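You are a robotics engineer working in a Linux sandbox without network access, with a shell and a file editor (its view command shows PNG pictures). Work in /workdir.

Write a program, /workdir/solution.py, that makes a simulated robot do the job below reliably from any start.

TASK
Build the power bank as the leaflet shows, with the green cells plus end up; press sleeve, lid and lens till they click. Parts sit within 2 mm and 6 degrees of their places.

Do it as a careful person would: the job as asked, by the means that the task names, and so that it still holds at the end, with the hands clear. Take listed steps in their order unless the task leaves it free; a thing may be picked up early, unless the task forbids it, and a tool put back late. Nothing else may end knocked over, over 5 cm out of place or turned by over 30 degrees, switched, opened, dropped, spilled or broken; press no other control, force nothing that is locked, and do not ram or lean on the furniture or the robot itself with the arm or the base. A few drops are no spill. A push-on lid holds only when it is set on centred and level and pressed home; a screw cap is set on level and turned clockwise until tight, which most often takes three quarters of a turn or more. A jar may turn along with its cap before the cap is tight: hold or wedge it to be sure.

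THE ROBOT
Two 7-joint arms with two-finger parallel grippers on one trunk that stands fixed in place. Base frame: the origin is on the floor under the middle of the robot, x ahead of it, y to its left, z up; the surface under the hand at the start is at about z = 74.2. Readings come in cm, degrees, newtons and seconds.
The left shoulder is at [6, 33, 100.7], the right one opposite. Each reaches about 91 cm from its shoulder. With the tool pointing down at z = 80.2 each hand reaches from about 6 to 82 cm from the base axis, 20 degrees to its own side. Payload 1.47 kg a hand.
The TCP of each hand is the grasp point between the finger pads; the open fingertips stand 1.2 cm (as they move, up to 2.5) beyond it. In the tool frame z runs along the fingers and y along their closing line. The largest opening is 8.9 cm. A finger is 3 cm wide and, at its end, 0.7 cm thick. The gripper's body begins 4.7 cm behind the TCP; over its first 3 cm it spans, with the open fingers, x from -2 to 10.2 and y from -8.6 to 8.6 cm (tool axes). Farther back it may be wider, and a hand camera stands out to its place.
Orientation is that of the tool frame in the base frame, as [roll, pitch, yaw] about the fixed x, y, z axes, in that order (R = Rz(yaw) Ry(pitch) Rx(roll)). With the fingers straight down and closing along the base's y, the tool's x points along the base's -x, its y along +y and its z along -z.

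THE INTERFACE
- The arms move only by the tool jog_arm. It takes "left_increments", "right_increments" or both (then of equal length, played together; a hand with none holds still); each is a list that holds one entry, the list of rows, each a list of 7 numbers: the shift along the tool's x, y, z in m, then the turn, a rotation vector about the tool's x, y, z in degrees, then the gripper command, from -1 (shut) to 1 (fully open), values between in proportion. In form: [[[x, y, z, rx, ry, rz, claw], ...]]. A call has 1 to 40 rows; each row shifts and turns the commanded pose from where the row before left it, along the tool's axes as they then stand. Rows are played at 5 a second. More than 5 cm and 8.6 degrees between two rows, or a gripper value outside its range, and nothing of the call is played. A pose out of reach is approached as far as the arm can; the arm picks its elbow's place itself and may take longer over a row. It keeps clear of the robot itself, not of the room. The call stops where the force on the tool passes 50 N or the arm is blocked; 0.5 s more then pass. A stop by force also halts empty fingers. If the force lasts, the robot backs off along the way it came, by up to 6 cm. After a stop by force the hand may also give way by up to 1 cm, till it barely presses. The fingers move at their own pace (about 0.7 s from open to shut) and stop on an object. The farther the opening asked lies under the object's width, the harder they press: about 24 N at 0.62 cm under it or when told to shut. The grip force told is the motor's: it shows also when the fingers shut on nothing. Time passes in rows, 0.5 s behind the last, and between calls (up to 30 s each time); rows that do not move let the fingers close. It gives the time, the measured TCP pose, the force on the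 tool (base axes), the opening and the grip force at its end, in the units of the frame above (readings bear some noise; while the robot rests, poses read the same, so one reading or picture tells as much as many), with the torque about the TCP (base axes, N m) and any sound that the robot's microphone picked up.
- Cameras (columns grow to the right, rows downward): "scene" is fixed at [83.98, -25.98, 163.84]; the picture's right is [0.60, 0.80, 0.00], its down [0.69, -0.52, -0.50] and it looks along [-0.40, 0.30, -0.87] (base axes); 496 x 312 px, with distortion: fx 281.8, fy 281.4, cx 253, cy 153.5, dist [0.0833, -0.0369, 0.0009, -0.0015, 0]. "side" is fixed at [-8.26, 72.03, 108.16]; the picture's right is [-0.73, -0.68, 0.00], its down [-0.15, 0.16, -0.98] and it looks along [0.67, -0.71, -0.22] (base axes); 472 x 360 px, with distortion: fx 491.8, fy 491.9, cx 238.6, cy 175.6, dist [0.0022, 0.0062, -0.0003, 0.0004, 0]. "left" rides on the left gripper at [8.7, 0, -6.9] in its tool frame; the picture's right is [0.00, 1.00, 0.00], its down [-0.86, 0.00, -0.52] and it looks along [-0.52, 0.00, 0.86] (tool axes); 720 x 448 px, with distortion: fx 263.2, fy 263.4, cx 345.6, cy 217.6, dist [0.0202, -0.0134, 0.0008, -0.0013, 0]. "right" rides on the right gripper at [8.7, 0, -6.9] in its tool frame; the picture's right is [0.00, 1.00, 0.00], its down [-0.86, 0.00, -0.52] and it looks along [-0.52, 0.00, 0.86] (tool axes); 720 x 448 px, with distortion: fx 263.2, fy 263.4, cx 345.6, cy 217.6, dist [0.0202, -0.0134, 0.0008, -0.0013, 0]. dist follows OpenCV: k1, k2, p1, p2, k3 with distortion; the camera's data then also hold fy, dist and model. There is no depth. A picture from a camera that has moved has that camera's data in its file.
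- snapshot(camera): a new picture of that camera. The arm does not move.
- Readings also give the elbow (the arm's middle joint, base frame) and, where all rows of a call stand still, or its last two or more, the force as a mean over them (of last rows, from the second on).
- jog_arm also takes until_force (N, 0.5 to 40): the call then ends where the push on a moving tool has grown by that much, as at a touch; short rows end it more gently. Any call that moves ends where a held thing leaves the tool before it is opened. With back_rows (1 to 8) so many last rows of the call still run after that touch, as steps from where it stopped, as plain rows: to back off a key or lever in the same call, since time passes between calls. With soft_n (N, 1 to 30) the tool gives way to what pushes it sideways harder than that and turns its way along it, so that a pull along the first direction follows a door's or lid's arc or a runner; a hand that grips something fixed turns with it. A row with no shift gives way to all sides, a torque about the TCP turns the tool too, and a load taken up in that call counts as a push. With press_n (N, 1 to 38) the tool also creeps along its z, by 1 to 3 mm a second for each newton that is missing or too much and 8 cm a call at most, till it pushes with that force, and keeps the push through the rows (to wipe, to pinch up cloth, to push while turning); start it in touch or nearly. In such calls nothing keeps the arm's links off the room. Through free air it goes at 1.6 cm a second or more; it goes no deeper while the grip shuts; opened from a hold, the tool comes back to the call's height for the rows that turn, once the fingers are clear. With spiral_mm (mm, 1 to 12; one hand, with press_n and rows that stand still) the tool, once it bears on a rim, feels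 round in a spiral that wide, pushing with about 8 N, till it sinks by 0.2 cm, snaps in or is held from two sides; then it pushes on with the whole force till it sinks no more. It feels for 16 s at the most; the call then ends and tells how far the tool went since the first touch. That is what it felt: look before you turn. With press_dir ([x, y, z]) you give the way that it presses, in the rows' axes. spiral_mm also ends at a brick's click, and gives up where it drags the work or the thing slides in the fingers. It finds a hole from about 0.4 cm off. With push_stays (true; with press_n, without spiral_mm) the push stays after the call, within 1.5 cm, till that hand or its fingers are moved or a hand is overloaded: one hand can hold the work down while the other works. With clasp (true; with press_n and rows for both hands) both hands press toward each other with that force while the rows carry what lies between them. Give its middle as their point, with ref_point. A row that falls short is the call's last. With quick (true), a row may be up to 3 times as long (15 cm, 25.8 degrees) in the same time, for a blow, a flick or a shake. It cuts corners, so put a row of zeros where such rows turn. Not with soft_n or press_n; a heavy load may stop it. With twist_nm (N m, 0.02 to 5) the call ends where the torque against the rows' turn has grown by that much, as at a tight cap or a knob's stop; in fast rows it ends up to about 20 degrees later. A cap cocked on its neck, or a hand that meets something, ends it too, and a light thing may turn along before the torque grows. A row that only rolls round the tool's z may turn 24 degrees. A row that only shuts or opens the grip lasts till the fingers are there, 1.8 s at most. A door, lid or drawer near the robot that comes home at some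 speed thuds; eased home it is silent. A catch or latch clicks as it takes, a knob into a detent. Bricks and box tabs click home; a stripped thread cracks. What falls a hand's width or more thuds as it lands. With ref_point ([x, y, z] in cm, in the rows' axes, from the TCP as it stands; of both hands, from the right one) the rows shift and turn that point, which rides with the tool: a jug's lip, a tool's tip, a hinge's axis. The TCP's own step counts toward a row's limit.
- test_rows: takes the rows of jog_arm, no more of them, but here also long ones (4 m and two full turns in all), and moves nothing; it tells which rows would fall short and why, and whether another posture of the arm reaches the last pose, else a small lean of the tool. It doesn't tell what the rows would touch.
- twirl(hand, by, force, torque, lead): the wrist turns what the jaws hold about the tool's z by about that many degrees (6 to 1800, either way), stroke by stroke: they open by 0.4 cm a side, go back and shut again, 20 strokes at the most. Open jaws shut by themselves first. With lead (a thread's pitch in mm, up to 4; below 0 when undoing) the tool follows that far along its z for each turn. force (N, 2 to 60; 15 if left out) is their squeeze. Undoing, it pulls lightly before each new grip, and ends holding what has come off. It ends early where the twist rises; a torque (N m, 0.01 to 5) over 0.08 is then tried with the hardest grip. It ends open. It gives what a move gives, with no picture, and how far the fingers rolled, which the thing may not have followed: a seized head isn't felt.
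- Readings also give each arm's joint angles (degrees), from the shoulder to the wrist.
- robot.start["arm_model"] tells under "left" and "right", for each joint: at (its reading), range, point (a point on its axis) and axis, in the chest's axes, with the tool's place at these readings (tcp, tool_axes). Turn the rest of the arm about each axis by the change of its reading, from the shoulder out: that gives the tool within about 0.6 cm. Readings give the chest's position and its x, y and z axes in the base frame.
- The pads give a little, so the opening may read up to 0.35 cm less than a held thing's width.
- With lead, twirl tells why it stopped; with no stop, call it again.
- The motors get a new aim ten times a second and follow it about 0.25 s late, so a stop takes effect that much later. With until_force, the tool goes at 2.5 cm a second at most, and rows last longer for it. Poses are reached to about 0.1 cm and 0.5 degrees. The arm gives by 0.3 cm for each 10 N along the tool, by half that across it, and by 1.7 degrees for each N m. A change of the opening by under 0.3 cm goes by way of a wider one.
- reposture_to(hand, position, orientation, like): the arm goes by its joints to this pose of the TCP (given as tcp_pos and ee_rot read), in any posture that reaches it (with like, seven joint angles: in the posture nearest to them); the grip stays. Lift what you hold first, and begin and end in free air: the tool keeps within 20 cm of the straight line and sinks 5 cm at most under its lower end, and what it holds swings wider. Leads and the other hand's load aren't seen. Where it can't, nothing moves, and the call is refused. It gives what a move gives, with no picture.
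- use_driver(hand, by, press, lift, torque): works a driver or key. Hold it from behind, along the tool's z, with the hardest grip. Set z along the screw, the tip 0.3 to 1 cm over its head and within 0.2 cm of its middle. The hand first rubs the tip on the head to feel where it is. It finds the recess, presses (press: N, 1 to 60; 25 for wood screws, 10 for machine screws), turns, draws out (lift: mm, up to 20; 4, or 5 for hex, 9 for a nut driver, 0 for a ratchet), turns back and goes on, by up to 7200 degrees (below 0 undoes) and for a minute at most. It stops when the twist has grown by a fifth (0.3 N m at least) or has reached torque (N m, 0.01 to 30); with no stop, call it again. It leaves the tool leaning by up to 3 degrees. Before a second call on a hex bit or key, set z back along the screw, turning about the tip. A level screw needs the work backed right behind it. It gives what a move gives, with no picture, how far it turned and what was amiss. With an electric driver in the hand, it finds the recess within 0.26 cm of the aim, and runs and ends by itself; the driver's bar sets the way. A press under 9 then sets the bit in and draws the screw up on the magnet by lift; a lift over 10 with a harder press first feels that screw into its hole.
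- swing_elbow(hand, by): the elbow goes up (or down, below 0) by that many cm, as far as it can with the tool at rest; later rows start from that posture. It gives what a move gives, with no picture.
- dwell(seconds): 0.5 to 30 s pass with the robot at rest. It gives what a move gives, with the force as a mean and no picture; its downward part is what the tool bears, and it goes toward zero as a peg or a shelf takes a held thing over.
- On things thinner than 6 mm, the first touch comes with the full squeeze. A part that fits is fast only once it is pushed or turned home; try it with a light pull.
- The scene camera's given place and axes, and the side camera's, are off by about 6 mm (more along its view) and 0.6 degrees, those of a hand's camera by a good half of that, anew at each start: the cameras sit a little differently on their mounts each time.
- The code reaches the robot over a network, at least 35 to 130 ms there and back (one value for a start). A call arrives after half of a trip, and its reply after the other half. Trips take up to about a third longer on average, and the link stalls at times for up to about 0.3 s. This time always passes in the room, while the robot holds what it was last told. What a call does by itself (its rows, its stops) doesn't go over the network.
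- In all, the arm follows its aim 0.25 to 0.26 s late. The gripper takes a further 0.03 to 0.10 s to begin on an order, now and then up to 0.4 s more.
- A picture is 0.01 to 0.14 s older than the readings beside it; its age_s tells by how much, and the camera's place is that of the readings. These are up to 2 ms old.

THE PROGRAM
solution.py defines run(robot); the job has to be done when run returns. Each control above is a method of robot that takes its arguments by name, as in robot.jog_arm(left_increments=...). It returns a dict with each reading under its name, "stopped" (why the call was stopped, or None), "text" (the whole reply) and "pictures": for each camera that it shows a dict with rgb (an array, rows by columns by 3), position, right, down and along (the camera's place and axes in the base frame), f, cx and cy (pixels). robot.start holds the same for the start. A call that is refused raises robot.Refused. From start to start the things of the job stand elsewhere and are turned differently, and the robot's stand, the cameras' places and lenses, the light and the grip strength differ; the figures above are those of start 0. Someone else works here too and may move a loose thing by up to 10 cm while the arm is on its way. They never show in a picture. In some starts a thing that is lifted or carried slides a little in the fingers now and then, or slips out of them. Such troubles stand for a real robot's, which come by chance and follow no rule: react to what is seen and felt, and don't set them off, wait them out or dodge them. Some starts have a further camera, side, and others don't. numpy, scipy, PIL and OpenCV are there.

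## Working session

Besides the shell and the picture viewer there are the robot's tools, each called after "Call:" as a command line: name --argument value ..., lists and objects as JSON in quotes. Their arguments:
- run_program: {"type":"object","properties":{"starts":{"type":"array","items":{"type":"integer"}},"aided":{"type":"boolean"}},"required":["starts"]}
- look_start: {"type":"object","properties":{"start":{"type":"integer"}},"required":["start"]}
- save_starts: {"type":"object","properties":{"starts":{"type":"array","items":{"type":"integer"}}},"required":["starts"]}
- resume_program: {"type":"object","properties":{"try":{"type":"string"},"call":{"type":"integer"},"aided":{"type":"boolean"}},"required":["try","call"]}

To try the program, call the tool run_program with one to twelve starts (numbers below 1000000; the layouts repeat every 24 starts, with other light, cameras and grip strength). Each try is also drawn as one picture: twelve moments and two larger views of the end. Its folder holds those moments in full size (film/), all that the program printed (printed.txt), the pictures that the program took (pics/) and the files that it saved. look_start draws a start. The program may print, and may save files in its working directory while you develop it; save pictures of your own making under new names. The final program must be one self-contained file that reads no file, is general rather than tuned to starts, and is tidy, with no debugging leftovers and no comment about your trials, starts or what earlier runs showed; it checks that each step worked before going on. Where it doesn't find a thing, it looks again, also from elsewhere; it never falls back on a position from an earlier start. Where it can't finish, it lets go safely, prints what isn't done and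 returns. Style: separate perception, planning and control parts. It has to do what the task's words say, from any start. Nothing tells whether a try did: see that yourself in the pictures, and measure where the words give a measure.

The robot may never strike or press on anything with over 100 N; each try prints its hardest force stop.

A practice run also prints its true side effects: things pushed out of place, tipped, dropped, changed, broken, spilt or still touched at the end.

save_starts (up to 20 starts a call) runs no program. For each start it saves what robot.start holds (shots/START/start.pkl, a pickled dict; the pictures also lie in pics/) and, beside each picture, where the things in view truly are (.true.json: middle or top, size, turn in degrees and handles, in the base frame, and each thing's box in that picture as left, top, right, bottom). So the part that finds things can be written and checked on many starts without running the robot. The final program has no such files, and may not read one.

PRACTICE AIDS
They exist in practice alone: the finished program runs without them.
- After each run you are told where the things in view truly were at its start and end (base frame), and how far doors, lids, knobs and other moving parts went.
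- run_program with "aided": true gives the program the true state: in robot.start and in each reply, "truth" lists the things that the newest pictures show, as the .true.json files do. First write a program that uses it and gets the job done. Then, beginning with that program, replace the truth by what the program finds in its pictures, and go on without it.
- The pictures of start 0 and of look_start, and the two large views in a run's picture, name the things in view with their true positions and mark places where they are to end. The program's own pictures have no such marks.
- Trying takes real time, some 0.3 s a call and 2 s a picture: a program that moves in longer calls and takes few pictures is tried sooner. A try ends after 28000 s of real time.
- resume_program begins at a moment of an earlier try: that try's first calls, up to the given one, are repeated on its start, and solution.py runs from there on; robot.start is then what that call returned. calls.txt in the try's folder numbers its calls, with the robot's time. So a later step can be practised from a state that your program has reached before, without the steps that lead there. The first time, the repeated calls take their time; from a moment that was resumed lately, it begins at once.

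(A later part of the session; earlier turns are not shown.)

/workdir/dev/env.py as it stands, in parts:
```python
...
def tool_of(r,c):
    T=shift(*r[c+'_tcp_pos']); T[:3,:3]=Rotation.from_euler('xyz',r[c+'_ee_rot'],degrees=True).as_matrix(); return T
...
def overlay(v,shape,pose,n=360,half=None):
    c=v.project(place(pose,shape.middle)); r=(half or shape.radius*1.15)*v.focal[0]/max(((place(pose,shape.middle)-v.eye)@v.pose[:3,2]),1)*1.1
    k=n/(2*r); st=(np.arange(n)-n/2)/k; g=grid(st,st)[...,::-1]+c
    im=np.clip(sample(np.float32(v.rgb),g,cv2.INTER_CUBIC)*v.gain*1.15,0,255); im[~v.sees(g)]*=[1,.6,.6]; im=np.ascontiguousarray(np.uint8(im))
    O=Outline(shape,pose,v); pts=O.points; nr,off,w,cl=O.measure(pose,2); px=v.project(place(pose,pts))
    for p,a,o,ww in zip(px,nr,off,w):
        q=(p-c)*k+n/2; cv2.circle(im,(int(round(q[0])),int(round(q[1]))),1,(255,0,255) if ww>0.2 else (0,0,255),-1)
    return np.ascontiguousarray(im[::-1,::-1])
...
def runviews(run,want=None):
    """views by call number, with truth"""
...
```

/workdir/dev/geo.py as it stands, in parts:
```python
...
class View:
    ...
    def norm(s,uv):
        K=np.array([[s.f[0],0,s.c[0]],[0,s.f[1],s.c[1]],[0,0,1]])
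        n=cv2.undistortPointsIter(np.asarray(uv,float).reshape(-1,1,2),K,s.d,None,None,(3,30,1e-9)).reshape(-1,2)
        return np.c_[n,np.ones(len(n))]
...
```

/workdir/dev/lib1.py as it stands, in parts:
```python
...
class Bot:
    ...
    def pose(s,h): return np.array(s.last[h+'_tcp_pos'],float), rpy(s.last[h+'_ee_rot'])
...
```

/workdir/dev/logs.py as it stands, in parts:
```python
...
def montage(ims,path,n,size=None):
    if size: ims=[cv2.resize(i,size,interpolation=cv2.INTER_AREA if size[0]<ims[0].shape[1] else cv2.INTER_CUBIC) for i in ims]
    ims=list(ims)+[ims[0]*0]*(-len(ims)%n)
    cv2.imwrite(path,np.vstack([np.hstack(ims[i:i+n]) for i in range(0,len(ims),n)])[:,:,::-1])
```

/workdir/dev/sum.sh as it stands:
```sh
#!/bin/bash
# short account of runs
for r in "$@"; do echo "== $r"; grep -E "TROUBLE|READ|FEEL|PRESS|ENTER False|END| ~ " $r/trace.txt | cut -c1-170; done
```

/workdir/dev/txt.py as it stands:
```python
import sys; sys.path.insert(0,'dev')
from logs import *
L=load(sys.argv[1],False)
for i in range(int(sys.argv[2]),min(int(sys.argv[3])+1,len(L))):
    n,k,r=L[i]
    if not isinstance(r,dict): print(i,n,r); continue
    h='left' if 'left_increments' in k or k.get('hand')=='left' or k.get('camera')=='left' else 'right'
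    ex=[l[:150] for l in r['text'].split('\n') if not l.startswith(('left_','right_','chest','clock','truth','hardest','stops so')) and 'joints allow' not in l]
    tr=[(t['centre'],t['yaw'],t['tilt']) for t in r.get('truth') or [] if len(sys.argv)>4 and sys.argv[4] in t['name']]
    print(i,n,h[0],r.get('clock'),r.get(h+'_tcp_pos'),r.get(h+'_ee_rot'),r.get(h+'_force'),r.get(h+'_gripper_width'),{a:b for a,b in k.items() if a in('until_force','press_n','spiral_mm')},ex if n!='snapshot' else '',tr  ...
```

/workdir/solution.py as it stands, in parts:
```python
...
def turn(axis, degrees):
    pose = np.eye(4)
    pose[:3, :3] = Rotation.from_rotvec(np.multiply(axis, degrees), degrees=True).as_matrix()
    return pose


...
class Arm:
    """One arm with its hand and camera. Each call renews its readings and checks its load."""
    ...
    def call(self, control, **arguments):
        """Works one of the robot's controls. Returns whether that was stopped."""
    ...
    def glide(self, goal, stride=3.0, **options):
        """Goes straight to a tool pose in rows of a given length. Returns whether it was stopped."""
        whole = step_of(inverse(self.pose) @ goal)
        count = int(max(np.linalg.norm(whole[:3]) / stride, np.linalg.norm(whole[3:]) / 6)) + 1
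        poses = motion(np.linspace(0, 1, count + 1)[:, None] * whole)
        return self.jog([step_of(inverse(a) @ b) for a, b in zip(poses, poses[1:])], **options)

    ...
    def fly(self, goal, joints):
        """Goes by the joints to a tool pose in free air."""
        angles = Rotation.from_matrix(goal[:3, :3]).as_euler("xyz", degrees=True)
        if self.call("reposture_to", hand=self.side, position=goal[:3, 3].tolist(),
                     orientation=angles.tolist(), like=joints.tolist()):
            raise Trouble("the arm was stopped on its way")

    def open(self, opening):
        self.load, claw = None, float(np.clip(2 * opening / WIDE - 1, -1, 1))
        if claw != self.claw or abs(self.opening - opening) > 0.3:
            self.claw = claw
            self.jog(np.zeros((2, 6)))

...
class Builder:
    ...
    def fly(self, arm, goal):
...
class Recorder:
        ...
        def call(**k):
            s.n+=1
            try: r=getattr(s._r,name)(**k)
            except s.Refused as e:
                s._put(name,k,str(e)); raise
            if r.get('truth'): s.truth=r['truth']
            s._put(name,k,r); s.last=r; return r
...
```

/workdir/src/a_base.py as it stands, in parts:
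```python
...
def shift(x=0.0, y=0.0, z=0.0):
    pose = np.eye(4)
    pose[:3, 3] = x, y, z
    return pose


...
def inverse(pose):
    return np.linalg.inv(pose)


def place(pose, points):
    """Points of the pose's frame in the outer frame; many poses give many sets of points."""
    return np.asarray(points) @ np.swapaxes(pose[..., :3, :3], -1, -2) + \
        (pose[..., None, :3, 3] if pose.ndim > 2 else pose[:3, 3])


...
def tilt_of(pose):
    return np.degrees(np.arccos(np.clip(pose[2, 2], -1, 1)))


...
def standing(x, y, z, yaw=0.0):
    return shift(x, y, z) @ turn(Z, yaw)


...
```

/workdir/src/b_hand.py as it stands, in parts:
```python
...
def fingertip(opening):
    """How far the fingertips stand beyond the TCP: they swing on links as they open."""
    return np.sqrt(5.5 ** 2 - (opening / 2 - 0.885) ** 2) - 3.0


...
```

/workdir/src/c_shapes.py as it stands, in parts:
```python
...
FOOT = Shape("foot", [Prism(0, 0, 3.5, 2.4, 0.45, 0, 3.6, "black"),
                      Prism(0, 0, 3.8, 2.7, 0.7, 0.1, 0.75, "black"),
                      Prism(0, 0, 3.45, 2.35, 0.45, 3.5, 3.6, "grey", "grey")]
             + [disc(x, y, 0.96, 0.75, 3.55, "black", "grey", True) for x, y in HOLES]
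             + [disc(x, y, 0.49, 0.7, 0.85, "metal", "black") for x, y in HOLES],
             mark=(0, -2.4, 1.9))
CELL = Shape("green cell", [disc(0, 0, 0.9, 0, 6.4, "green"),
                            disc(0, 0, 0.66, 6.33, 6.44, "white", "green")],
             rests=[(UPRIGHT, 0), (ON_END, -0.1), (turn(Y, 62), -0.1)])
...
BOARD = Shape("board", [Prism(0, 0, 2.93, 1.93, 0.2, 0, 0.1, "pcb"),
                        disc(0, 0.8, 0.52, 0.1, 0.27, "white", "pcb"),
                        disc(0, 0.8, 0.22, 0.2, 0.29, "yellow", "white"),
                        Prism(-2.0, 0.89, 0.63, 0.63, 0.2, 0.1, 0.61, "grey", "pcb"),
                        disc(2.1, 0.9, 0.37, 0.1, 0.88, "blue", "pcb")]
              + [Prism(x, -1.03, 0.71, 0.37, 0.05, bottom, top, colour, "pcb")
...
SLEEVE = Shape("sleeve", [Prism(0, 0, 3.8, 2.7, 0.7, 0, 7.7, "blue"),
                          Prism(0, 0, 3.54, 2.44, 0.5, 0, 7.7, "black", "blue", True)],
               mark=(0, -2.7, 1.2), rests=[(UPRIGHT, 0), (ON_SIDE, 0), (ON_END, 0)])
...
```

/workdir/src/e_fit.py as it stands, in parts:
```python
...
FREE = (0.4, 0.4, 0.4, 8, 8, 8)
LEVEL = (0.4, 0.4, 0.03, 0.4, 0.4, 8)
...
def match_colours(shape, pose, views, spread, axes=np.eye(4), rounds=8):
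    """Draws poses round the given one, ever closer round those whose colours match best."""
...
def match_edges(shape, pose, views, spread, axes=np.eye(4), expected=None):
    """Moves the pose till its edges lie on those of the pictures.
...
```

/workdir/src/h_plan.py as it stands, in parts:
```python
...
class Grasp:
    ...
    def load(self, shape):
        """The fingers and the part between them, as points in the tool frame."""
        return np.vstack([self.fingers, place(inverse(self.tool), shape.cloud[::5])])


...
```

```bash
cd /workdir; dev/sum.sh runs/018_start*
```

```text
== runs/018_start1
#42 READ 20 missing [] built 0 doubt [] oard0.81 foot0.91 eeve0.90 cap0.89 lid0.91 lens0.89 cell0.97 cell0.91 cell0.88 cell0.88 cell0.87 cell0.86
#42 MOVE foot right (57.7,-8.1,78.4 y-61 t0) ~ (55.0,-9.0,78.4 y-90 t0) c0.0 o6.1 cpu39 wall107
#260   FEEL went [ 0.04 -0.01 -2.7 ] F [-1.7  0.3  0.7] click ['stopped in row 3 (right hand): it sank and bears again, or is held from two sides; the commanded pose is n
#284   FEEL went [ 0.26  0.07 -0.32] F [-0.6  0.3  1.5] click ['stopped in row 3 (left hand): it sank and bears again, or is held from two sides; the commanded pose is no
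#313 END cpu64 wall401
== runs/018_start2
#42 READ 20 missing [] built 0 doubt ['green cell'] oard0.79 foot0.94 eeve0.96 cap0.94 lid0.83 lens0.87 cell0.94 cell0.93 cell0.90 cell0.89 cell0.85 cell0.85
#53 READ 24 missing [] built 0 doubt ['green cell'] oard0.79 foot0.94 eeve0.96 cap0.94 lid0.83 lens0.87 cell0.94 cell0.91 cell0.90 cell0.90 cell0.85 cell0.85
#53 MOVE foot right (43.5,-0.6,78.4 y95 t0) ~ (44.0,-3.0,78.4 y-90 t0) c0.0 o6.1 cpu60 wall162
#63 TROUBLE the foot has left the fingers
#107 READ 20 missing [] built 0 doubt ['green cell'] oard0.79 foot0.94 eeve0.96 cap0.93 lid0.82 lens0.88 cell0.94 cell0.94 cell0.92 cell0.91 cell0.84 cell0.83
#118 READ 24 missing [] built 0 doubt ['green cell'] oard0.79 foot0.94 eeve0.96 cap0.93 lid0.82 lens0.88 cell0.94 cell0.92 cell0.90 cell0.89 cell0.85 cell0.84
#118 MOVE foot right (44.0,-0.9,78.4 y-90 t0) ~ (44.0,-3.0,78.4 y120 t0) c0.3 o6.1 cpu107 wall296
#129 TROUBLE the foot has left the fingers
#172 READ 20 missing [] built 0 doubt ['green cell'] oard0.79 foot0.90 eeve0.97 cap0.94 lid0.82 lens0.88 cell0.95 cell0.94 cell0.91 cell0.88 cell0.84 cell0.84
#183 READ 24 missing [] built 0 doubt ['green cell'] oard0.79 foot0.93 eeve0.97 cap0.94 lid0.82 lens0.88 cell0.95 cell0.92 cell0.91 cell0.91 cell0.86 cell0.84
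#183 MOVE foot right (44.0,-2.8,78.4 y-44 t0) ~ (44.0,-3.0,78.4 y-90 t0) c0.0 o6.1 cpu154 wall414
#290 TROUBLE the green cell has left the fingers
#334 READ 20 missing [] built 4 doubt ['green cell', 'green cell'] oard0.80 eeve0.96 cap0.93 lid0.82 lens0.88 cell0.93 cell0.86 cell0.79
#355 READ 28 missing [] built 4 doubt ['green cell', 'green cell'] oard0.84 eeve0.95 cap0.93 lid0.82 lens0.89 cell0.87 cell0.85 cell0.79
#377   FEEL went [-0.18 -0.08 -2.65] F [ 2.7 -1.5  4.3]  []
#380 MOVE green cell right (65.4,-5.0,77.0 y155 t0) ~ (50.0,-13.0,77.0 y-155 t0) c0.8 o3.1 cpu213 wall658
#398 MOVE green cell right (47.6,-14.3,77.3 y-154 t45) ~ (52.2,-13.2,80.2 y175 t45) c3.7 o3.1 cpu214 wall676
#412 TROUBLE reposture_to was refused: it found no way there; nothing moved
#413 TROUBLE reposture_to was refused: it found no way there; nothing moved
#414 TROUBLE reposture_to was refused: it found no way there; nothing moved
#415 TROUBLE reposture_to was refused: it found no way there; nothing moved
#416 TROUBLE reposture_to was refused: it found no way there; nothing moved
#417 TROUBLE reposture_to was refused: it found no way there; nothing moved
#418 TROUBLE reposture_to was refused: it found no way there; nothing moved
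#419 TROUBLE reposture_to was refused: it found no way there; nothing moved
#419 END cpu215 wall689
== runs/018_start3
#42 READ 20 missing [] built 0 doubt ['green cell'] oard0.77 foot0.92 eeve0.93 cap0.94 lid0.94 lens0.89 cell0.96 cell0.94 cell0.94 cell0.90 cell0.84 cell0.77
#50 READ 24 missing [] built 0 doubt ['green cell'] oard0.77 foot0.92 eeve0.93 cap0.94 lid0.94 lens0.86 cell0.96 cell0.95 cell0.91 cell0.88 cell0.86 cell0.76
#50 MOVE foot left (63.3,8.6,78.4 y-165 t0) ~ (54.7,-7.3,78.4 y-90 t0) c1.1 o6.1 cpu62 wall163
#131 MOVE green cell left (78.5,14.4,81.2 y167 t12) ~ (56.4,8.5,81.1 y30 t12) c1.7 o3.1 cpu81 wall280
#170 MOVE green cell right (75.5,-4.8,81.2 y-154 t12) ~ (63.4,-14.6,81.1 y45 t12) c2.0 o3.1 cpu87 wall323
#207   FEEL went [ 0.19  0.05 -1.36] F [-3.  -0.7  3.9]  []
#210 MOVE green cell left (63.0,40.6,76.8 y-160 t0) ~ (55.2,8.5,77.0 y6 t0) c0.0 o3.1 cpu91 wall382
#228 MOVE green cell left (53.9,8.4,77.4 y-174 t45) ~ (55.3,10.5,80.2 y-54 t45) c4.8 o3.1 cpu93 wall403
#339   FEEL went [ 0.01 -0.23 -2.84] F [ 0.2 -0.6  0.3] click ['stopped in row 3 (right hand): it sank and bears again, or is held from two sides; the commanded pose is n
#342 MOVE lid right (75.6,-12.0,76.3 y-168 t12) ~ (49.7,6.1,76.3 y90 t12) c3.8 o8.9 cpu102 wall531
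#412 END cpu106 wall598
== runs/018_start4
#42 READ 20 missing [] built 0 doubt ['green cell'] oard0.86 foot0.92 eeve0.91 cap0.96 lid0.87 lens0.88 cell0.92 cell0.91 cell0.89 cell0.85 cell0.84 cell0.78
#50 READ 24 missing [] built 0 doubt ['green cell'] oard0.86 foot0.92 eeve0.91 cap0.96 lid0.87 lens0.88 cell0.92 cell0.91 cell0.89 cell0.89 cell0.84 cell0.78
#50 MOVE foot left (65.6,14.8,78.4 y53 t0) ~ (38.7,8.7,78.4 y-90 t0) c0.0 o6.1 cpu62 wall162
#65 TROUBLE the foot has left the fingers
#110 READ 20 missing [] built 0 doubt ['green cell'] oard0.85 foot0.89 eeve0.90 cap0.95 lid0.86 lens0.88 cell0.93 cell0.91 cell0.88 cell0.84 cell0.83 cell0.78
#118 READ 24 missing [] built 0 doubt ['green cell'] oard0.85 foot0.89 eeve0.90 cap0.95 lid0.86 lens0.89 cell0.93 cell0.90 cell0.88 cell0.88 cell0.84 cell0.77
#118 MOVE foot left (38.7,8.6,78.4 y-89 t0) ~ (38.7,8.7,78.4 y-90 t0) c0.0 o6.1 cpu110 wall301
#126 TROUBLE the foot has left the fingers
#170 READ 20 missing [] built 0 doubt ['lens', 'green cell'] oard0.86 foot0.92 eeve0.91 cap0.95 lid0.85 lens0.88 cell0.92 cell0.90 cell0.89 cell0.87 cell0.84 cell0.77
#186 READ 28 missing [] built 0 doubt ['green cell'] oard0.86 foot0.90 eeve0.91 cap0.95 lid0.85 lens0.90 cell0.92 cell0.91 cell0.90 cell0.90 cell0.90 cell0.81
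#186 MOVE foot left (38.8,8.5,78.4 y91 t0) ~ (38.7,8.7,78.4 y90 t0) c0.0 o6.1 cpu157 wall424
#237 TROUBLE the green cell has left the fingers
#281 READ 20 missing [] built 2 doubt ['green cell'] oard0.86 eeve0.90 cap0.94 lid0.85 lens0.88 cell0.91 cell0.90 cell0.85 cell0.84 cell0.77
#289 READ 24 missing [] built 2 doubt ['green cell'] oard0.86 eeve0.90 cap0.94 lid0.85 lens0.88 cell0.92 cell0.89 cell0.89 cell0.84 cell0.77
#346   FEEL went [ 0.28  0.08 -0.13] F [0.3 1.8 3.5]  []
#347   FEEL went [ 0.16  0.23 -0.09] F [ 0.5 -1.1  3.1]  []
#347   ENTER False h 2.13
#360   FEEL went [ 1.28  0.1  -2.81] F [-0.1 -0.1  1.7]  ['stopped in row 3 (left hand): it sank and bears again, or is held from two sides; the commanded pose is now th'
#381 MOVE green cell left (45.1,40.4,78.2 y-87 t13) ~ (53.1,10.4,77.2 y51 t45) c5.9 o3.1 cpu218 wall690
#409 TROUBLE the green cell has left the fingers
#453 READ 20 missing [] built 6 doubt [] oard0.85 eeve0.91 cap0.95 lid0.88 lens0.90 cell0.86
#474   FEEL went [ 0.   -0.07 -1.35] F [0.3 0.2 1.5]  ['stopped in row 3 (left hand): it sank and bears again, or is held from two sides; the commanded pose is now th']
#545   FEEL went [ 0.05 -0.01 -2.59] F [-1.4  0.3  1.5] click ['stopped in row 3 (right hand): it sank and bears again, or is held from two sides; the commanded pose is n
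#595 END cpu249 wall917
```

```bash
cd /workdir && python dev/txt.py runs/018_start2 59 64 foot; python dev/txt.py runs/018_start2 125 130 foot;  python dev/txt.py runs/018_start4 61 66 foot; python dev/txt.py runs/018_start4 123 127 foot; python dev/txt.py runs/018_start2 287 291;python dev/txt.py runs/018_start4 234 237;python dev/txt.py runs/018_start4 405 409; grep -B8 -A1 "#412 TROUBLE" runs/018_start2/trace.txt; python dev/txt.py runs/018_start2 408 413
```

```text
59 snapshot r None None None None None {}  [([43.5, -0.6, 76.0], 95.0, 0)]
60 jog_arm r 141.3 [43.49, -0.61, 81.05] [179.9, 0.0, -85.3] [-0.6, 0.5, -0.2] 6.08 {} [] [([43.5, -0.6, 76.0], 95.0, 0)]
61 jog_arm r 144.2 [43.52, -0.58, 78.39] [179.9, 0.0, -85.3] [-0.1, -0.2, -0.5] 6.08 {'until_force': 4} [] [([43.5, -0.6, 76.0], 95.0, 0)]
62 jog_arm r 145.6 [43.55, -0.66, 78.41] [-180.0, -0.1, -85.3] [-0.1, 0.3, 0.4] 4.81 {} [] [([43.5, -0.7, 76.0], 95.0, 0)]
63 jog_arm r 147.7 [43.67, -0.49, 86.08] [-179.6, 0.1, -85.4] [0.1, 0.3, 1.3] 0.02 {} ['stopped in row 7 (right hand): the held thing left the tool; the commanded pose is now the measured one'] [([43.9, -0.9, 76.0], 90.0, 0)]
64 jog_arm r 148.9 [43.55, -0.61, 85.88] [-179.7, 0.0, -85.4] [0.4, 0.3, -0.1] 0.8 {} [] [([43.9, -0.9, 76.0], 90.0, 0)]
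125 jog_arm r 281.8 [44.02, -0.88, 81.09] [-179.8, 0.0, 90.1] [0.2, 0.2, -0.8] 6.16 {} [] [([43.9, -0.9, 76.0], 90.0, 0)]
126 jog_arm r 284.6 [44.0, -0.88, 78.4] [-179.7, 0.0, 90.1] [-0.8, 0.2, -0.4] 6.16 {'until_force': 4} [] [([43.9, -0.9, 76.0], 90.0, 0)]
127 jog_arm r 286.1 [44.0, -0.87, 78.44] [-179.7, 0.0, 90.1] [0.7, 0.5, -0.5] 4.81 {} [] [([44.0, -0.9, 76.0], 90.0, 0)]
128 jog_arm r 288.3 [43.95, -0.8, 89.19] [-179.7, 0.0, 90.1] [0.1, 0.2, -1.3] 4.81 {} [] [([44.0, -0.8, 86.8], 90.0, 0)]
129 reposture_to r 292.4 [44.02, -2.99, 89.24] [179.9, -0.1, -60.0] [0.1, 0.0, 0.3] 0.01 {} ['heard: thud', 'stopped (right hand): the held thing left the tool; the commanded pose is now the measured one'] [([44.0, -2.8, 76.0], -44.0, 0)]
130 jog_arm r 294.1 [44.02, -2.99, 89.24] [179.9, -0.1, -60.0] [0.5, -0.5, -0.2] 0.82 {} [] [([44.0, -2.8, 76.0], -44.0, 0)]
61 jog_arm l 132.9 [70.47, 18.46, 89.36] [-179.7, -0.3, -120.4] [0.2, -0.5, -0.7] 4.78 {} [] [([70.4, 18.3, 86.9], 60.0, 0)]
62 reposture_to l 138.3 [38.61, 8.56, 89.28] [180.0, -0.1, 89.9] [-0.2, 0.2, 0.7] 4.78 {} [] [([38.6, 8.7, 86.8], -90.0, 0)]
63 snapshot l None None None None None {}  [([38.6, 8.7, 86.8], -90.0, 0)]
64 jog_arm l 139.3 [38.66, 8.43, 89.24] [-179.9, -0.6, 89.9] [0.2, 0.3, 0.3] 4.78 {} [] [([38.7, 8.6, 86.8], -90.0, 0)]
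65 jog_arm l 143.9 [38.74, 8.36, 80.3] [-179.8, -0.6, 89.9] [-0.7, 0.4, 0.3] 0.01 {'until_force': 5} ["stopped in row 20 (left hand): the force on the tool changed by as much as was asked; the commanded pose now lies on the row's line, as far along as t"] [([38.7, 8.6, 76.0], -89.0, 0)]
66 jog_arm l 145.2 [38.74, 8.35, 80.32] [-179.8, -0.6, 89.9] [0.4, 0.6, 1.0] 0.79 {} [] [([38.7, 8.6, 76.0], -89.0, 0)]
123 snapshot l None None None None None {}  [([38.7, 8.6, 76.0], -89.0, 0)]
124 jog_arm l 271.3 [38.73, 8.57, 78.48] [179.8, 0.0, 90.7] [0.3, -0.4, 0.3] 6.14 {'until_force': 4} [] [([38.7, 8.6, 76.0], -89.0, 0)]
125 jog_arm l 272.7 [38.72, 8.57, 78.49] [179.8, 0.0, 90.7] [-0.3, 0.2, -0.2] 4.81 {} [] [([38.7, 8.6, 76.0], -89.0, 0)]
126 jog_arm l 275.0 [38.67, 8.6, 88.28] [179.6, 0.1, 90.7] [0.5, 0.0, 0.2] 0.0 {} ['stopped in row 8 (left hand): the held thing left the tool; the commanded pose is now the measured one'] [([38.8, 8.5, 76.0], -89.0, 0)]
127 jog_arm l 276.2 [38.64, 8.65, 88.23] [179.7, 0.0, 90.7] [-0.9, -0.7, 0.2] 0.82 {} [] [([38.8, 8.5, 76.0], -89.0, 0)]
287 jog_arm r 566.3 [68.17, -6.34, 84.1] [179.8, -0.2, 34.6] [0.3, 0.3, 0.7] 3.01 {} [] 
288 jog_arm r 568.7 [68.18, -6.34, 81.98] [179.8, -0.2, 34.6] [0.6, -0.2, -0.6] 3.01 {'until_force': 4} [] 
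289 jog_arm r 570.1 [68.18, -6.34, 81.99] [179.7, -0.2, 34.6] [0.4, -0.2, 0.6] 1.81 {} [] 
290 jog_arm r 572.3 [68.16, -6.37, 92.71] [179.8, -0.2, 34.6] [0.5, 0.8, 0.0] 0.0 {} [] 
291 jog_arm r 573.5 [68.16, -6.35, 92.75] [179.8, -0.2, 34.6] [1.2, 0.4, -0.5] 0.81 {} [] 
234 jog_arm l 481.5 [37.34, 27.73, 81.91] [179.9, -0.1, 15.9] [-0.7, -0.3, -0.8] 3.06 {'until_force': 4} [] 
235 jog_arm l 482.9 [37.36, 27.73, 81.91] [179.9, -0.1, 15.9] [-0.7, 0.5, 0.3] 1.81 {} [] 
236 jog_arm l 485.0 [37.38, 27.69, 92.8] [179.9, -0.1, 15.9] [0.0, 0.0, -0.2] 1.81 {} [] 
237 reposture_to l 488.4 [44.78, 14.23, 93.51] [179.8, -0.6, -129.1] [-1.0, -1.8, -0.7] 0.0 {} ['heard: thud', 'stopped (left hand): the held thing left the tool; the commanded pose is now the measured one'] 
405 jog_arm l 825.5 [51.64, 8.58, 84.06] [-179.9, 0.1, -90.3] [-0.5, -1.7, 1.0] 3.03 {} [] 
406 jog_arm l 827.9 [51.62, 8.64, 81.92] [-179.9, 0.1, -90.3] [-0.3, 0.0, -0.2] 3.03 {'until_force': 4} [] 
407 jog_arm l 829.2 [51.62, 8.64, 81.92] [180.0, 0.1, -90.3] [-0.1, -0.4, 0.1] 1.79 {} [] 
408 jog_arm l 831.4 [51.56, 8.63, 92.73] [-179.9, 0.1, -90.3] [0.8, 0.0, -0.7] 1.79 {} [] 
409 reposture_to l 833.8 [43.79, 6.6, 92.74] [179.9, 0.4, 178.2] [-1.5, -0.1, 0.0] 0.02 {} ['heard: thud'] 
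#398   remeasure q0.84 d [ 0.02 -0.02  0.  ] err[ 0.08 -0.04 -0.01] y0.0 t90.0/90
#398 MOVE green cell right (47.6,-14.3,77.3 y-154 t45) ~ (52.2,-13.2,80.2 y175 t45) c3.7 o3.1 cpu214 wall676
#404   remeasure q0.82 d [-0.02  0.01  0.  ] err[ 0.06 -0.02 -0.01] y0.0 t90.0/90
#406   sink 8.04 went 7.84 lat [0.12 0.06] F [ 0.3  1.  -0.3]  
#407   remeasure q0.84 d [-0.   -0.01 -0.  ] err[ 0.06 -0.04 -0.01] y0.0 t90.0/90
#408   align miss [0.02 0.02] ang 0.14
#409   sink 2.66 went 2.75 lat [-0.14 -0.03] F [ 0.2 -0.2 -0.8]  
#410   shut 1.77
#412 TROUBLE reposture_to was refused: it found no way there; nothing moved
#413 TROUBLE reposture_to was refused: it found no way there; nothing moved
408 jog_arm r 819.5 [47.48, -14.21, 80.0] [-180.0, -45.0, 24.4] [0.4, 0.0, 0.4] 3.03 {} [] 
409 jog_arm r 822.3 [47.34, -14.24, 77.25] [-179.9, -45.0, 24.4] [0.2, -0.2, -0.8] 3.03 {'until_force': 4} [] 
410 jog_arm r 823.8 [47.35, -14.25, 77.24] [-179.9, -45.0, 24.4] [0.1, 0.2, 0.4] 1.77 {} [] 
411 jog_arm r 826.0 [47.4, -14.33, 87.95] [-180.0, -44.9, 24.4] [-0.4, 0.6, -0.6] 1.77 {} [] 
412 reposture_to it found no way there; nothing moved
413 reposture_to it found no way there; nothing moved
```

```bash
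cd /workdir && tr(){ awk -v a=$2 -v b=$3 '{n=substr($1,2)+0; if(n>=a&&n<=b)print}' runs/$1/trace.txt | cut -c1-140; }; declare -f tr | sed 's/^tr /t /' > dev/t.sh; echo 't "$@"' >> dev/t.sh; chmod +x dev/t.sh; tr 018_start4 325 363; echo; tr 018_start1 268 287; echo; tr 018_start3 195 208; echo; tr 018_start2 365 378
```

```text
#326   follow green cell q0.98 d [-0.04  0.01  0.  ] 1.0 err[ 0.05  0.03 -0.03] y0.0 t0.2/0
#326 MOVE green cell left (58.4,22.5,81.9 y-147 t0) > (37.4,10.9,84.3 y1 t0) c0.0 o3.1 cpu214 wall612
#328   remeasure q0.79 d [ 0.   -0.02  0.  ] err[0.06 0.   0.  ] y0.0 t0.1/0
#329   sink 3.37 went 3.32 lat [-0.06 -0.01] F [-0.8 -0.1 -0.1]  
#330   remeasure q0.72 d [-0.02  0.    0.  ] err[0.04 0.01 0.  ] y0.0 t0.1/0
#331   align miss [0.04 0.01] ang 0.22
#332   sink 2.31 went 2.38 lat [0.23 0.01] F [ 0.4 -0.9 -0.4]  
#333   shut 1.8
#336   inhand q0.77 d [-0.32 -0.05  0.5 ] [ 0.04  1.56 -0.  ] err[ 0.41 -0.06 -0.53] y0.0 t1.6/1
#336   follow foot q0.72 d [-0.04  0.01  0.  ] -0.8 err[-0.06  0.05  0.  ] y-0.2 t0.2/0
#339   inhand q0.78 d [ 0.04 -0.03 -0.  ] [ 0.04  0.18 -0.  ] err[ 0.45 -0.01 -0.58] y0.0 t0.3/2
#339   follow foot q0.75 d [ 0.    0.01 -0.  ] -0.2 err[-0.06  0.06  0.  ] y-0.3 t0.2/0
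#341   sink 4.12 went 4.13 lat [-0.02 -0.13] F [-0.5  0.3 -0.3]  
#344   align miss [0.07 0.01] ang 0.27
#345   sink 1.55 went 0.81 lat [ 0.08 -0.03] F [0.2 0.  0.3] STOP 
#346   FEEL went [ 0.28  0.08 -0.13] F [0.3 1.8 3.5]  []
#347   FEEL went [ 0.16  0.23 -0.09] F [ 0.5 -1.1  3.1]  []
#347   ENTER False h 2.13
#351   inhand q0.79 d [ 1.49 -0.03 -0.29] [ 0.01 22.11 -0.  ] err[ 0.7   0.03 -0.67] y0.0 t21.9/13
#351   follow foot q0.65 d [-0.17  0.09  0.  ] 0.2 err[-0.03  0.05  0.  ] y-0.1 t0.2/0
#354   inhand q0.86 d [0.06 0.02 0.01] [-0.02 -0.03  0.01] err[ 0.93  0.01 -0.34] y0.0 t0.2/8
#354   follow foot q0.72 d [-0.01  0.    0.  ] -0.1 err[-0.03  0.06  0.  ] y-0.2 t0.2/0
#355   sink 4.18 went 4.23 lat [-0.09 -0.  ] F [ 0.3  0.6 -0.8]  
#358   align miss [-0.06 -0.08] ang 0.28
#359   sink 1.55 went 0.56 lat [ 0.04 -0.04] F [-1.  -0.6  0.9] STOP 
#360   FEEL went [ 1.28  0.1  -2.81] F [-0.1 -0.1  1.7]  ['stopped in row 3 (left hand): it sank and bears again, or is held from two sides;
#360   ENTER True h -0.32
#363   follow green cell q0.88 d [-1.    0.05  0.  ] 1.1 err[ 0.07  0.05 -0.03] y0.0 t0.2/0
#363 MOVE green cell left (62.4,36.7,81.9 y178 t0) > (37.3,8.9,84.2 y-0 t0) c0.0 o3.1 cpu216 wall671

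#268   sink 9.91 went 10.15 lat [-0.06 -0.15] F [ 0.   0.1 -0.3]  
#269   remeasure q0.96 d [ 0.   -0.04  0.  ] err[-0.02 -0.01 -0.  ] y0.1 t0.1/0
#269   align miss [0.02 0.  ] ang 0.29
#270   sink 1.39 went 1.22 lat [0.02 0.11] F [-0.1 -0.2  0.2]  
#271   shut 5.42
#274   inhand q0.79 d [-0.06 -0.04  0.03] [-0.01 -0.04  0.03] err[ 0.06 -0.02 -0.04] y-0.2 t0.2/0
#274   follow sleeve q0.76 d [-0.3  -0.26  0.  ] -0.1 err[-0.12 -0.25 -0.08] y-0.2 t0.0/0
#277   inhand q0.95 d [ 0.01  0.05 -0.  ] [-0.02 -0.33  0.07] err[ 0.   -0.08 -0.06] y-0.3 t0.5/0
#277   follow sleeve q0.76 d [ 0. -0.  0.] -0.0 err[-0.12 -0.25 -0.08] y-0.2 t0.0/0
#279   sink 0.40 went 0.31 lat [0.01 0.07] F [-0.2  0.1 -0.3]  
#282   align miss [-0.06  0.02] ang 0.33
#283   sink 1.59 went 0.89 lat [-0.09  0.01] F [-0.6  0.   0.6] STOP 
#284   FEEL went [ 0.26  0.07 -0.32] F [-0.6  0.3  1.5] click ['stopped in row 3 (left hand): it sank and bears again, or is held from two s
#284   ENTER True h -0.02
#287   follow lid q0.98 d [-0.04  0.08 -0.  ] -0.1 err[ 0.06 -0.03 -0.03] y-0.1 t0.0/0
#287 MOVE lens right (39.9,-25.8,77.4 y-154 t0) > (55.5,-8.9,86.0 y-0 t0) c0.0 o3.7 cpu63 wall378

#195   shut 1.83
#198   inhand q0.81 d [-0.02 -0.03  0.  ] [ 0.06 -0.2   0.  ] err[ 0.07  0.07 -0.03] y0.0 t0.3/2
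#198   follow foot q0.74 d [-0.12 -0.02  0.  ] 0.4 err[-0.19  0.09 -0.03] y-0.1 t0.0/0
#201   inhand q0.61 d [ 0.08 -0.02  0.  ] [0.05 0.05 0.  ] err[-0.06  0.08 -0.05] y0.0 t0.4/2
#201   follow foot q0.74 d [-0.   -0.02  0.  ] -0.3 err[-0.19  0.07 -0.03] y-0.4 t0.0/0
#202   sink 4.20 went 4.21 lat [-0.1  -0.05] F [-0.1  0.1 -0.8]  
#205   align miss [0.07 0.16] ang 0.25
#206   sink 1.49 went 0.50 lat [0.08 0.  ] F [ 0.4  0.8 -1.1] STOP 
#207   FEEL went [ 0.19  0.05 -1.36] F [-3.  -0.7  3.9]  []
#207   ENTER True h 1.23

#365   shut 1.82
#368   inhand q0.91 d [ 0.03 -0.03 -0.  ] [ 0.06  0.16 -0.  ] err[ 0.01  0.06 -0.05] y0.0 t0.4/1
#368   follow foot q0.68 d [-0.08  0.03  0.  ] 0.1 err[-0.01  0.09  0.01] y-0.1 t0.4/0
#371   inhand q0.88 d [ 0.05 -0.01  0.  ] [ 0.06  0.01 -0.  ] err[-0.08 -0.03  0.01] y0.0 t0.6/1
#371   follow foot q0.69 d [-0.01 -0.01  0.  ] -0.2 err[-0.02  0.08  0.01] y-0.3 t0.4/0
#372   sink 4.24 went 4.26 lat [ 0.08 -0.18] F [0.  0.  0.2]  
#375   align miss [-0.08 -0.02] ang 0.17
#376   sink 1.56 went 0.56 lat [-0.05 -0.06] F [-0.3  0.3  0.4] STOP 
#377   FEEL went [-0.18 -0.08 -2.65] F [ 2.7 -1.5  4.3]  []
#377   ENTER True h -0.05
```

```bash
cd /workdir && cat > dev/t_slide.py <<'EOF'
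from env import *
for run in sys.argv[1:]:
    L=load(run,False); ref=None; last=L[0][2]
    for i,(n,k,r) in enumerate(L):
        if not isinstance(r,dict) or 'left_tcp_pos' not in r: continue
        h='left' if 'left_increments' in k or k.get('hand')=='left' else 'right'
        if r[h+'_grip_force']<8 or r[h+'_gripper_width']<0.3:
            if ref and ref[0]==h:
                if ref[3]>0.2: print(run,ref[4],ref[1],' '.join(ref[5]))
                ref=None
            continue
        T=tool_of(r,h); C=[t for t in r.get('truth') or [] if not ref or t['name']==ref[1]]
        if not C: continue
        t=min(C,key=lambda t:np.linalg.norm(place(T,Z*3)-t['centre'])); c=place(inverse(T),t['centre'])
        if ref is None: ref=[h,t['name'],c,0,i,[],c]
        d=c-ref[2]; ref[3]=max(ref[3],np.linalg.norm(d))
        if np.linalg.norm(c-ref[6])>0.14: ref[5].append('%d:%s t%d/%d'%(i,d.round(1),t['tilt'],180-tilt_of(T))); ref[6]=c
EOF
python dev/t_slide.py runs/018_start*
cat > /tmp/v.py <<'EOF'
from env import *
def tp(v,name,shape):
    t=[t for t in v.truth if name in t['name']][0]
    return standing(*t['centre'],t['yaw'])@shift(*-shape.middle)
V=runviews('runs/018_start1',[274,277]); ims=[overlay(v,SLEEVE,tp(v,'sleeve',SLEEVE),400,6) for v in V.values()]
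V=runviews('runs/018_start3',[198,201]); ims+=[overlay(v,FOOT,tp(v,'foot',FOOT),400,6) for v in V.values()]
V=runviews('runs/018_start4',[336,339]); ims+=[overlay(v,CELL,v.tool@shift(0,0,fingertip(1.8)+5.2)@np.diag([-1.,1,-1,1]),400) for v in V.values()]
montage(ims,'/tmp/m.png',3)
EOF
PYTHONPATH=dev python /tmp/v.py
```

```text
runs/018_start3 195 green cell 207:[0.2 0.1 0.1] t3/0
runs/018_start4 333 green cell 346:[ 0.4  0.1 -0. ] t8/2 347:[ 0.6  0.1 -0.1] t13/2 360:[ 0.7  0.1 -0.2] t1/20Traceback (most recent call last):
  File "/tmp/v.py", line 1, in <module>
    from env import *
  File "/workdir/dev/env.py", line 2, in <module>
    from logs import *
  File "/workdir/dev/logs.py", line 1, in <module>
    import pickle,cv2,numpy as np
ModuleNotFoundError: No module named 'cv2'
```

View /tmp/m.png

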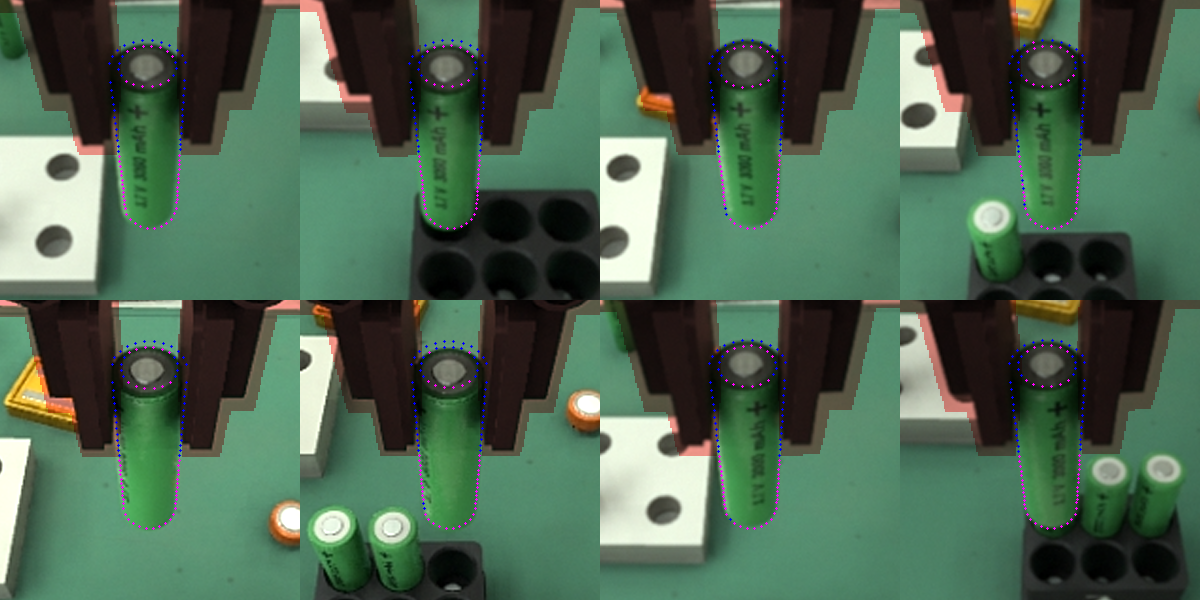

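```bash
cd /workdir && cp /tmp/v.py dev/v.py && python dev/v.py
```

```text
(no output)
```

View /tmp/m.png

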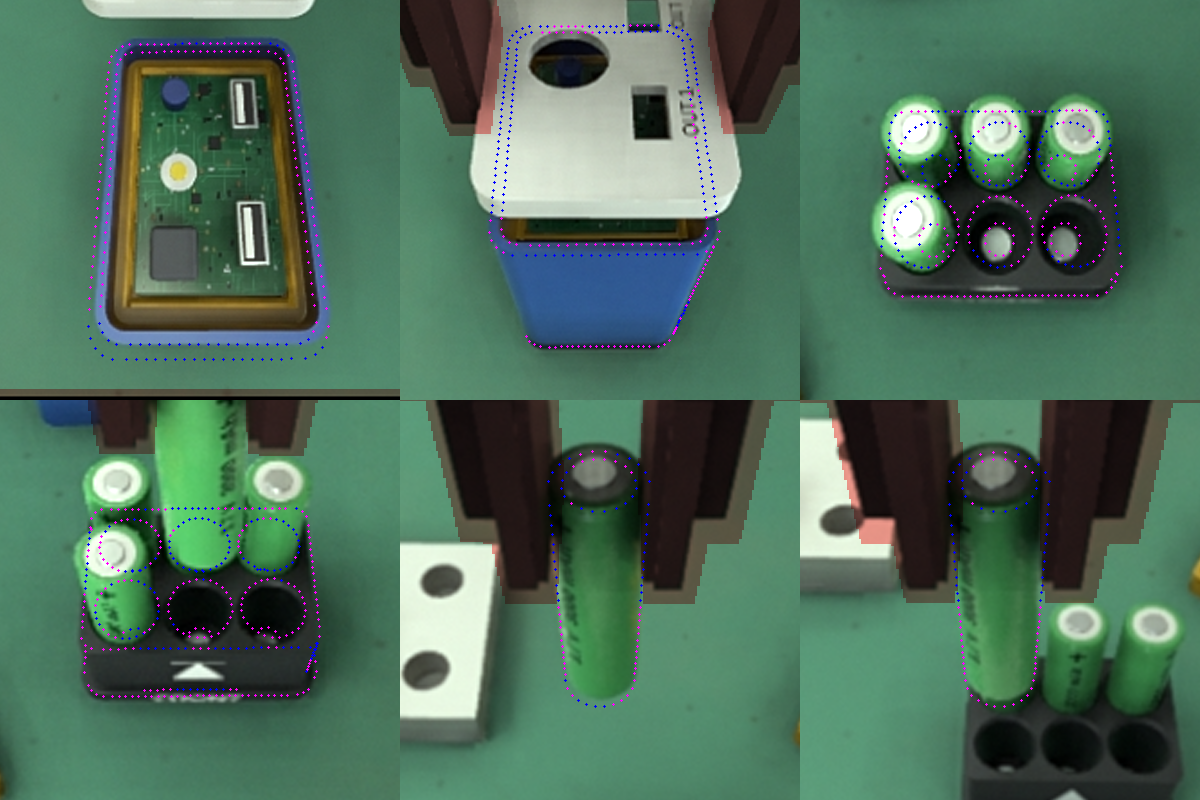

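```bash
cd /workdir && cat > dev/v.py <<'EOF'
from env import *
L=load(sys.argv[1],False); last=L[0][2]; ln='start'
for i,(n,k,r) in enumerate(L):
    if not isinstance(r,dict): continue
    if n=='snapshot':
        c=k['camera']; p=r['pictures'][c]; T=tool_of(last,c)
        if i>int(sys.argv[2]): print(i,c[0],ln[:3],place(inverse(T),p['position']),np.degrees(np.array(p['along'])@T[:3,:3]-[-.5150,0,.8572]),p.get('age_s'),end=' | ' if i%2 else '\n')
    elif 'left_tcp_pos' in r: last=r; ln=n
print(L[274][2].keys(),L[274][2]['text'][:600])
V=runviews(sys.argv[1],[274,277])
for i,v in V.items():
  for name,shape in (('board',BOARD),('sleeve',SLEEVE)):
    t=[t for t in v.truth if name in t['name']]
    if not t: continue
    t=t[0]; P=standing(*t['centre'],t['yaw'])@shift(*-shape.middle)
    for sp in (LEVEL,FREE):
        q,e=match_edges(shape,match_colours(shape,P,[v],sp),[v],sp); print(i,name,t['centre'],place(q,shape.middle)-t['centre'],tilt_of(q),e)
EOF
python dev/v.py runs/018_start1 225
```

```text
230 r rep [ 8.71  0.06 -6.93] [-0.09 -0.02 -0.05] 0.099
233 r jog [ 8.72  0.08 -6.88] [-0.1  -0.1  -0.06] 0.114 | 239 r jog [ 8.71  0.1  -6.91] [-0.09 -0.1  -0.05] 0.103 | 242 r rep [ 8.73 -0.06 -6.91] [-0.13 -0.07 -0.08] 0.117
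244 r jog [ 8.75 -0.05 -6.9 ] [-0.13 -0.08 -0.09] 0.111
252 r rep [ 8.72  0.07 -6.91] [-0.08  0.01 -0.05] 0.106
255 r jog [ 8.7   0.12 -6.88] [-0.07 -0.09 -0.04] 0.11 | 263 r jog [ 8.73  0.11 -6.9 ] [-0.09 -0.05 -0.05] 0.092 | 267 l rep [ 8.61  0.   -6.89] [-0.06 -0.04 -0.04] 0.094 | 269 l jog [ 8.67 -0.03 -6.91] [-0.06 -0.02 -0.03] 0.089 | 274 l rep [ 8.56 -0.07 -6.87] [-0.09 -0.12 -0.06] 0.094
277 l jog [ 8.63  0.03 -6.93] [-0.12 -0.08 -0.07] 0.088 | 287 l jog [ 8.66  0.01 -6.88] [-0.08 -0.04 -0.05] 0.097 | 291 r rep [ 8.76 -0.04 -6.89] [-0.07 -0.03 -0.05] 0.097 | 293 r jog [ 8.76 -0.02 -6.93] [-0.07 -0.04 -0.04] 0.095 | 301 r rep [ 8.6   0.03 -6.88] [-0.11 -0.07 -0.07] 0.106 | 304 r jog [ 8.58  0.05 -6.91] [-0.14  0.02 -0.09] 0.093
311 r jog [ 8.62  0.09 -6.9 ] [-0.17 -0.05 -0.1 ] 0.106 | dict_keys(['stopped', 'text', 'taken', 'truth', 'pictures']) taken
274 board [54.6, -8.9, 82.4] [-0.13 -0.19 -0.03] 0.14604443296051883 0.8518518518465935
274 board [54.6, -8.9, 82.4] [-0.13 -0.2  -0.19] 0.5068412470530744 0.8765432098711325
274 sleeve [54.6, -8.8, 78.9] [-0.12 -0.25 -0.05] 0.07907195315961903 0.9999999999953704
274 sleeve [54.6, -8.8, 78.9] [-0.12 -0.16 -0.03] 1.3506094537198152 0.8657407407367327
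277 board [54.6, -8.9, 82.4] [-0.05  0.11 -0.01] 0.14749252103518684 0.25806451612736736
277 board [54.6, -8.9, 82.4] [-0.04  0.21  0.18] 0.7673909681377308 0.26451612903055155
277 sleeve [54.6, -8.8, 78.9] [ 0.04 -0.01  0.01] 0.5357343830963167 0.3317269076291898
277 sleeve [54.6, -8.8, 78.9] [0.03 0.05 0.07] 0.8648586137329294 0.34426229508055634
```

```bash
cd /workdir && python - <<'EOF'
import sys; sys.path.insert(0,'dev')
from logs import *
L=load('runs/018_start2',False)
print(L[411][2]['right_joint angles']); print(L[412][1]); print(L[413][1])
import numpy as np
print(np.array(L[0][2]['arm_model']['right']['range']).T)
EOF
cat src/[a-z]_*.py > solution.py; cat >> solution.py <<'EOF'
def run(robot):
    np.set_printoptions(precision=2, suppress=True, linewidth=200)
    a=Arm(robot,'right'); a.claw=-1.0
    def settle(tag):
        P=a.pose.copy(); out=[]
        for s in (0.5,0.5,0.5,1):
            a.call('dwell',seconds=s); out.append(str((a.pose-P)[:3,3]))
        print(tag,' '.join(out))
    settle('start')
    P=a.pose.copy()
    for d,st in (((3,0,2),3),((0,-3,0),1),((0.2,0,0),1),((0,0.1,0),1),((-0.07,0,0),1),((0,0,-2),0.3)):
        g=shift(*d)@a.pose; a.glide(g,st); print(d,'miss',(a.pose-g)[:3,3],end=' '); settle('')
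    g=shift(2,5,3)@a.pose@turn(Z,10); a.fly(g,a.joints); print('fly miss',(a.pose-g)[:3,3],end=' '); settle('')
    a.glide(P)
    import pickle
    k=pickle.load(open('/workdir/runs/018_start2/log.pkl','rb')) if 0 else None
EOF
```

```text
[18.4, -1.6, 5.3, 163.1, -1.3, -26.5, 0.8]
{'hand': 'right', 'position': [52.14351479837489, -13.197733788805133, 91.16621486255458], 'orientation': [180.0, 45.00008354171258, -5.270473857800779], 'like': [14.549362830539753, 48.36689733183485, 1.2169201123302176, 58.796526939282515, 15.201950754197123, 115.0059646648326, 22.094577247526104]}
{'hand': 'right', 'position': [48.56091828820086, -14.600874188951932, 91.16621486255458], 'orientation': [-180.0, 45.00008354171258, -131.95347940858025], 'like': [12.940511542167782, -9.743125362459455, 9.942606262166956, 147.45267483931022, 90.94533483914906, 18.837475141725452, 71.70107219215458]}
[[-175. -116. -175.   -3. -175.  -95. -175.]
 [ 175.  118.  175.  181.  175.  178.  175.]]
```

Call:
resume_program --try "018_start2" --call 411 --aided true

```text
start 2: the program ran to its end; ended at 875 s after 40 calls; force stops 0; side effects: pb cell is still touched; picture: runs/019_start2/film.png
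truly, at the start (base frame, cm): power bank foot middle [43.5, -0.6, 76.0], turned 95.0 degrees; green cell middle [41.3, 16.5, 77.4], turned -54.0 degrees; green cell middle [48.9, 18.8, 77.9], turned -86.0 degrees; green cell middle [48.8, -21.5, 77.4], turned 109.0 degrees; green cell middle [75.6, 16.1, 74.9], turned 102.0 degrees; green cell middle [59.6, 18.0, 77.4], turned 179.0 degrees; green cell middle [68.1, -6.3, 77.4], turned -88.0 degrees; yellow contact cap middle [37.9, -16.7, 74.9], turned -100.0 degrees; green charger board middle [61.3, -15.3, 74.8], turned 71.0 degrees; blue sleeve middle [58.2, -0.2, 78.0], turned 46.0 degrees; white top lid middle [35.3, -28.7, 74.7], turned 78.0 degrees; orange torch lens middle [64.3, -32.2, 74.9], turned -63.0 degrees; parts stand middle [43.5, -30.0, 74.8], turned -90.0 degrees; rusty cell middle [49.2, 14.0, 77.9], turned -86.0 degrees; rusty cell middle [53.7, 19.1, 77.9], turned -86.0 degrees; cell rack middle [51.4, 16.6, 75.3], turned -86.0 degrees
truly, at the end (base frame, cm): power bank foot middle [44.1, -2.8, 76.0], turned -84.0 degrees; green cell middle [45.1, -2.6, 78.2], turned 88.0 degrees; green cell middle [45.3, -4.8, 78.2], turned -130.0 degrees; green cell middle [44.9, -0.5, 78.2], turned -64.0 degrees; green cell middle [75.6, 16.1, 74.9], turned 102.0 degrees; green cell middle [42.7, -0.8, 78.2], turned -44.0 degrees; green cell middle [49.9, -13.0, 85.7], turned -65.0 degrees; yellow contact cap middle [37.9, -16.7, 74.9], turned -100.0 degrees; green charger board middle [61.3, -15.3, 74.8], turned 71.0 degrees; blue sleeve middle [58.2, -0.2, 78.0], turned 46.0 degrees; white top lid middle [35.3, -28.7, 74.7], turned 78.0 degrees; orange torch lens middle [64.3, -32.2, 74.9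], turned -63.0 degrees; parts stand middle [43.5, -30.0, 74.8], turned -90.0 degrees; rusty cell middle [49.2, 14.0, 77.9], turned -86.0 degrees; cross screwdriver middle [49.5, 35.0, 75.5], turned 0.0 degrees; blue face plate middle [49.5, 47.0, 74.6], turned 0.0 degrees
start [ 0.    0.   -0.02] [ 0.    0.   -0.01] [ 0.    0.   -0.01] [ 0.    0.   -0.01]
(3, 0, 2) miss [0.05 0.01 0.14]  [ 0.02  0.09 -0.01] [ 0.02  0.09 -0.01] [ 0.02  0.09 -0.01] [ 0.02  0.09 -0.01]
(0, -3, 0) miss [-0.1   0.04 -0.05]  [ 0.03 -0.02 -0.04] [ 0.03 -0.02 -0.03] [ 0.03 -0.02 -0.04] [ 0.03 -0.02 -0.04]
(0.2, 0, 0) miss [-0.    0.02  0.09]  [-0.01 -0.01 -0.01] [-0.01 -0.01 -0.01] [-0.01 -0.01 -0.01] [-0.01 -0.01 -0.01]
(0, 0.1, 0) miss [-0.01  0.03 -0.03]  [0.   0.   0.01] [0. 0. 0.] [0. 0. 0.] [0. 0. 0.]
(-0.07, 0, 0) miss [-0.01 -0.04 -0.01]  [0.01 0.   0.  ] [0. 0. 0.] [0. 0. 0.] [0. 0. 0.]
(0, 0, -2) miss [-0.07  0.05 -0.01]  [ 0.02 -0.01  0.03] [ 0.01 -0.01  0.02] [ 0.01 -0.01  0.02] [ 0.01 -0.01  0.02]
fly miss [ 0.05 -0.01  0.02]  [ 0.   -0.02 -0.02] [ 0.   -0.02 -0.02] [ 0.   -0.02 -0.02] [ 0.   -0.02 -0.02]
```

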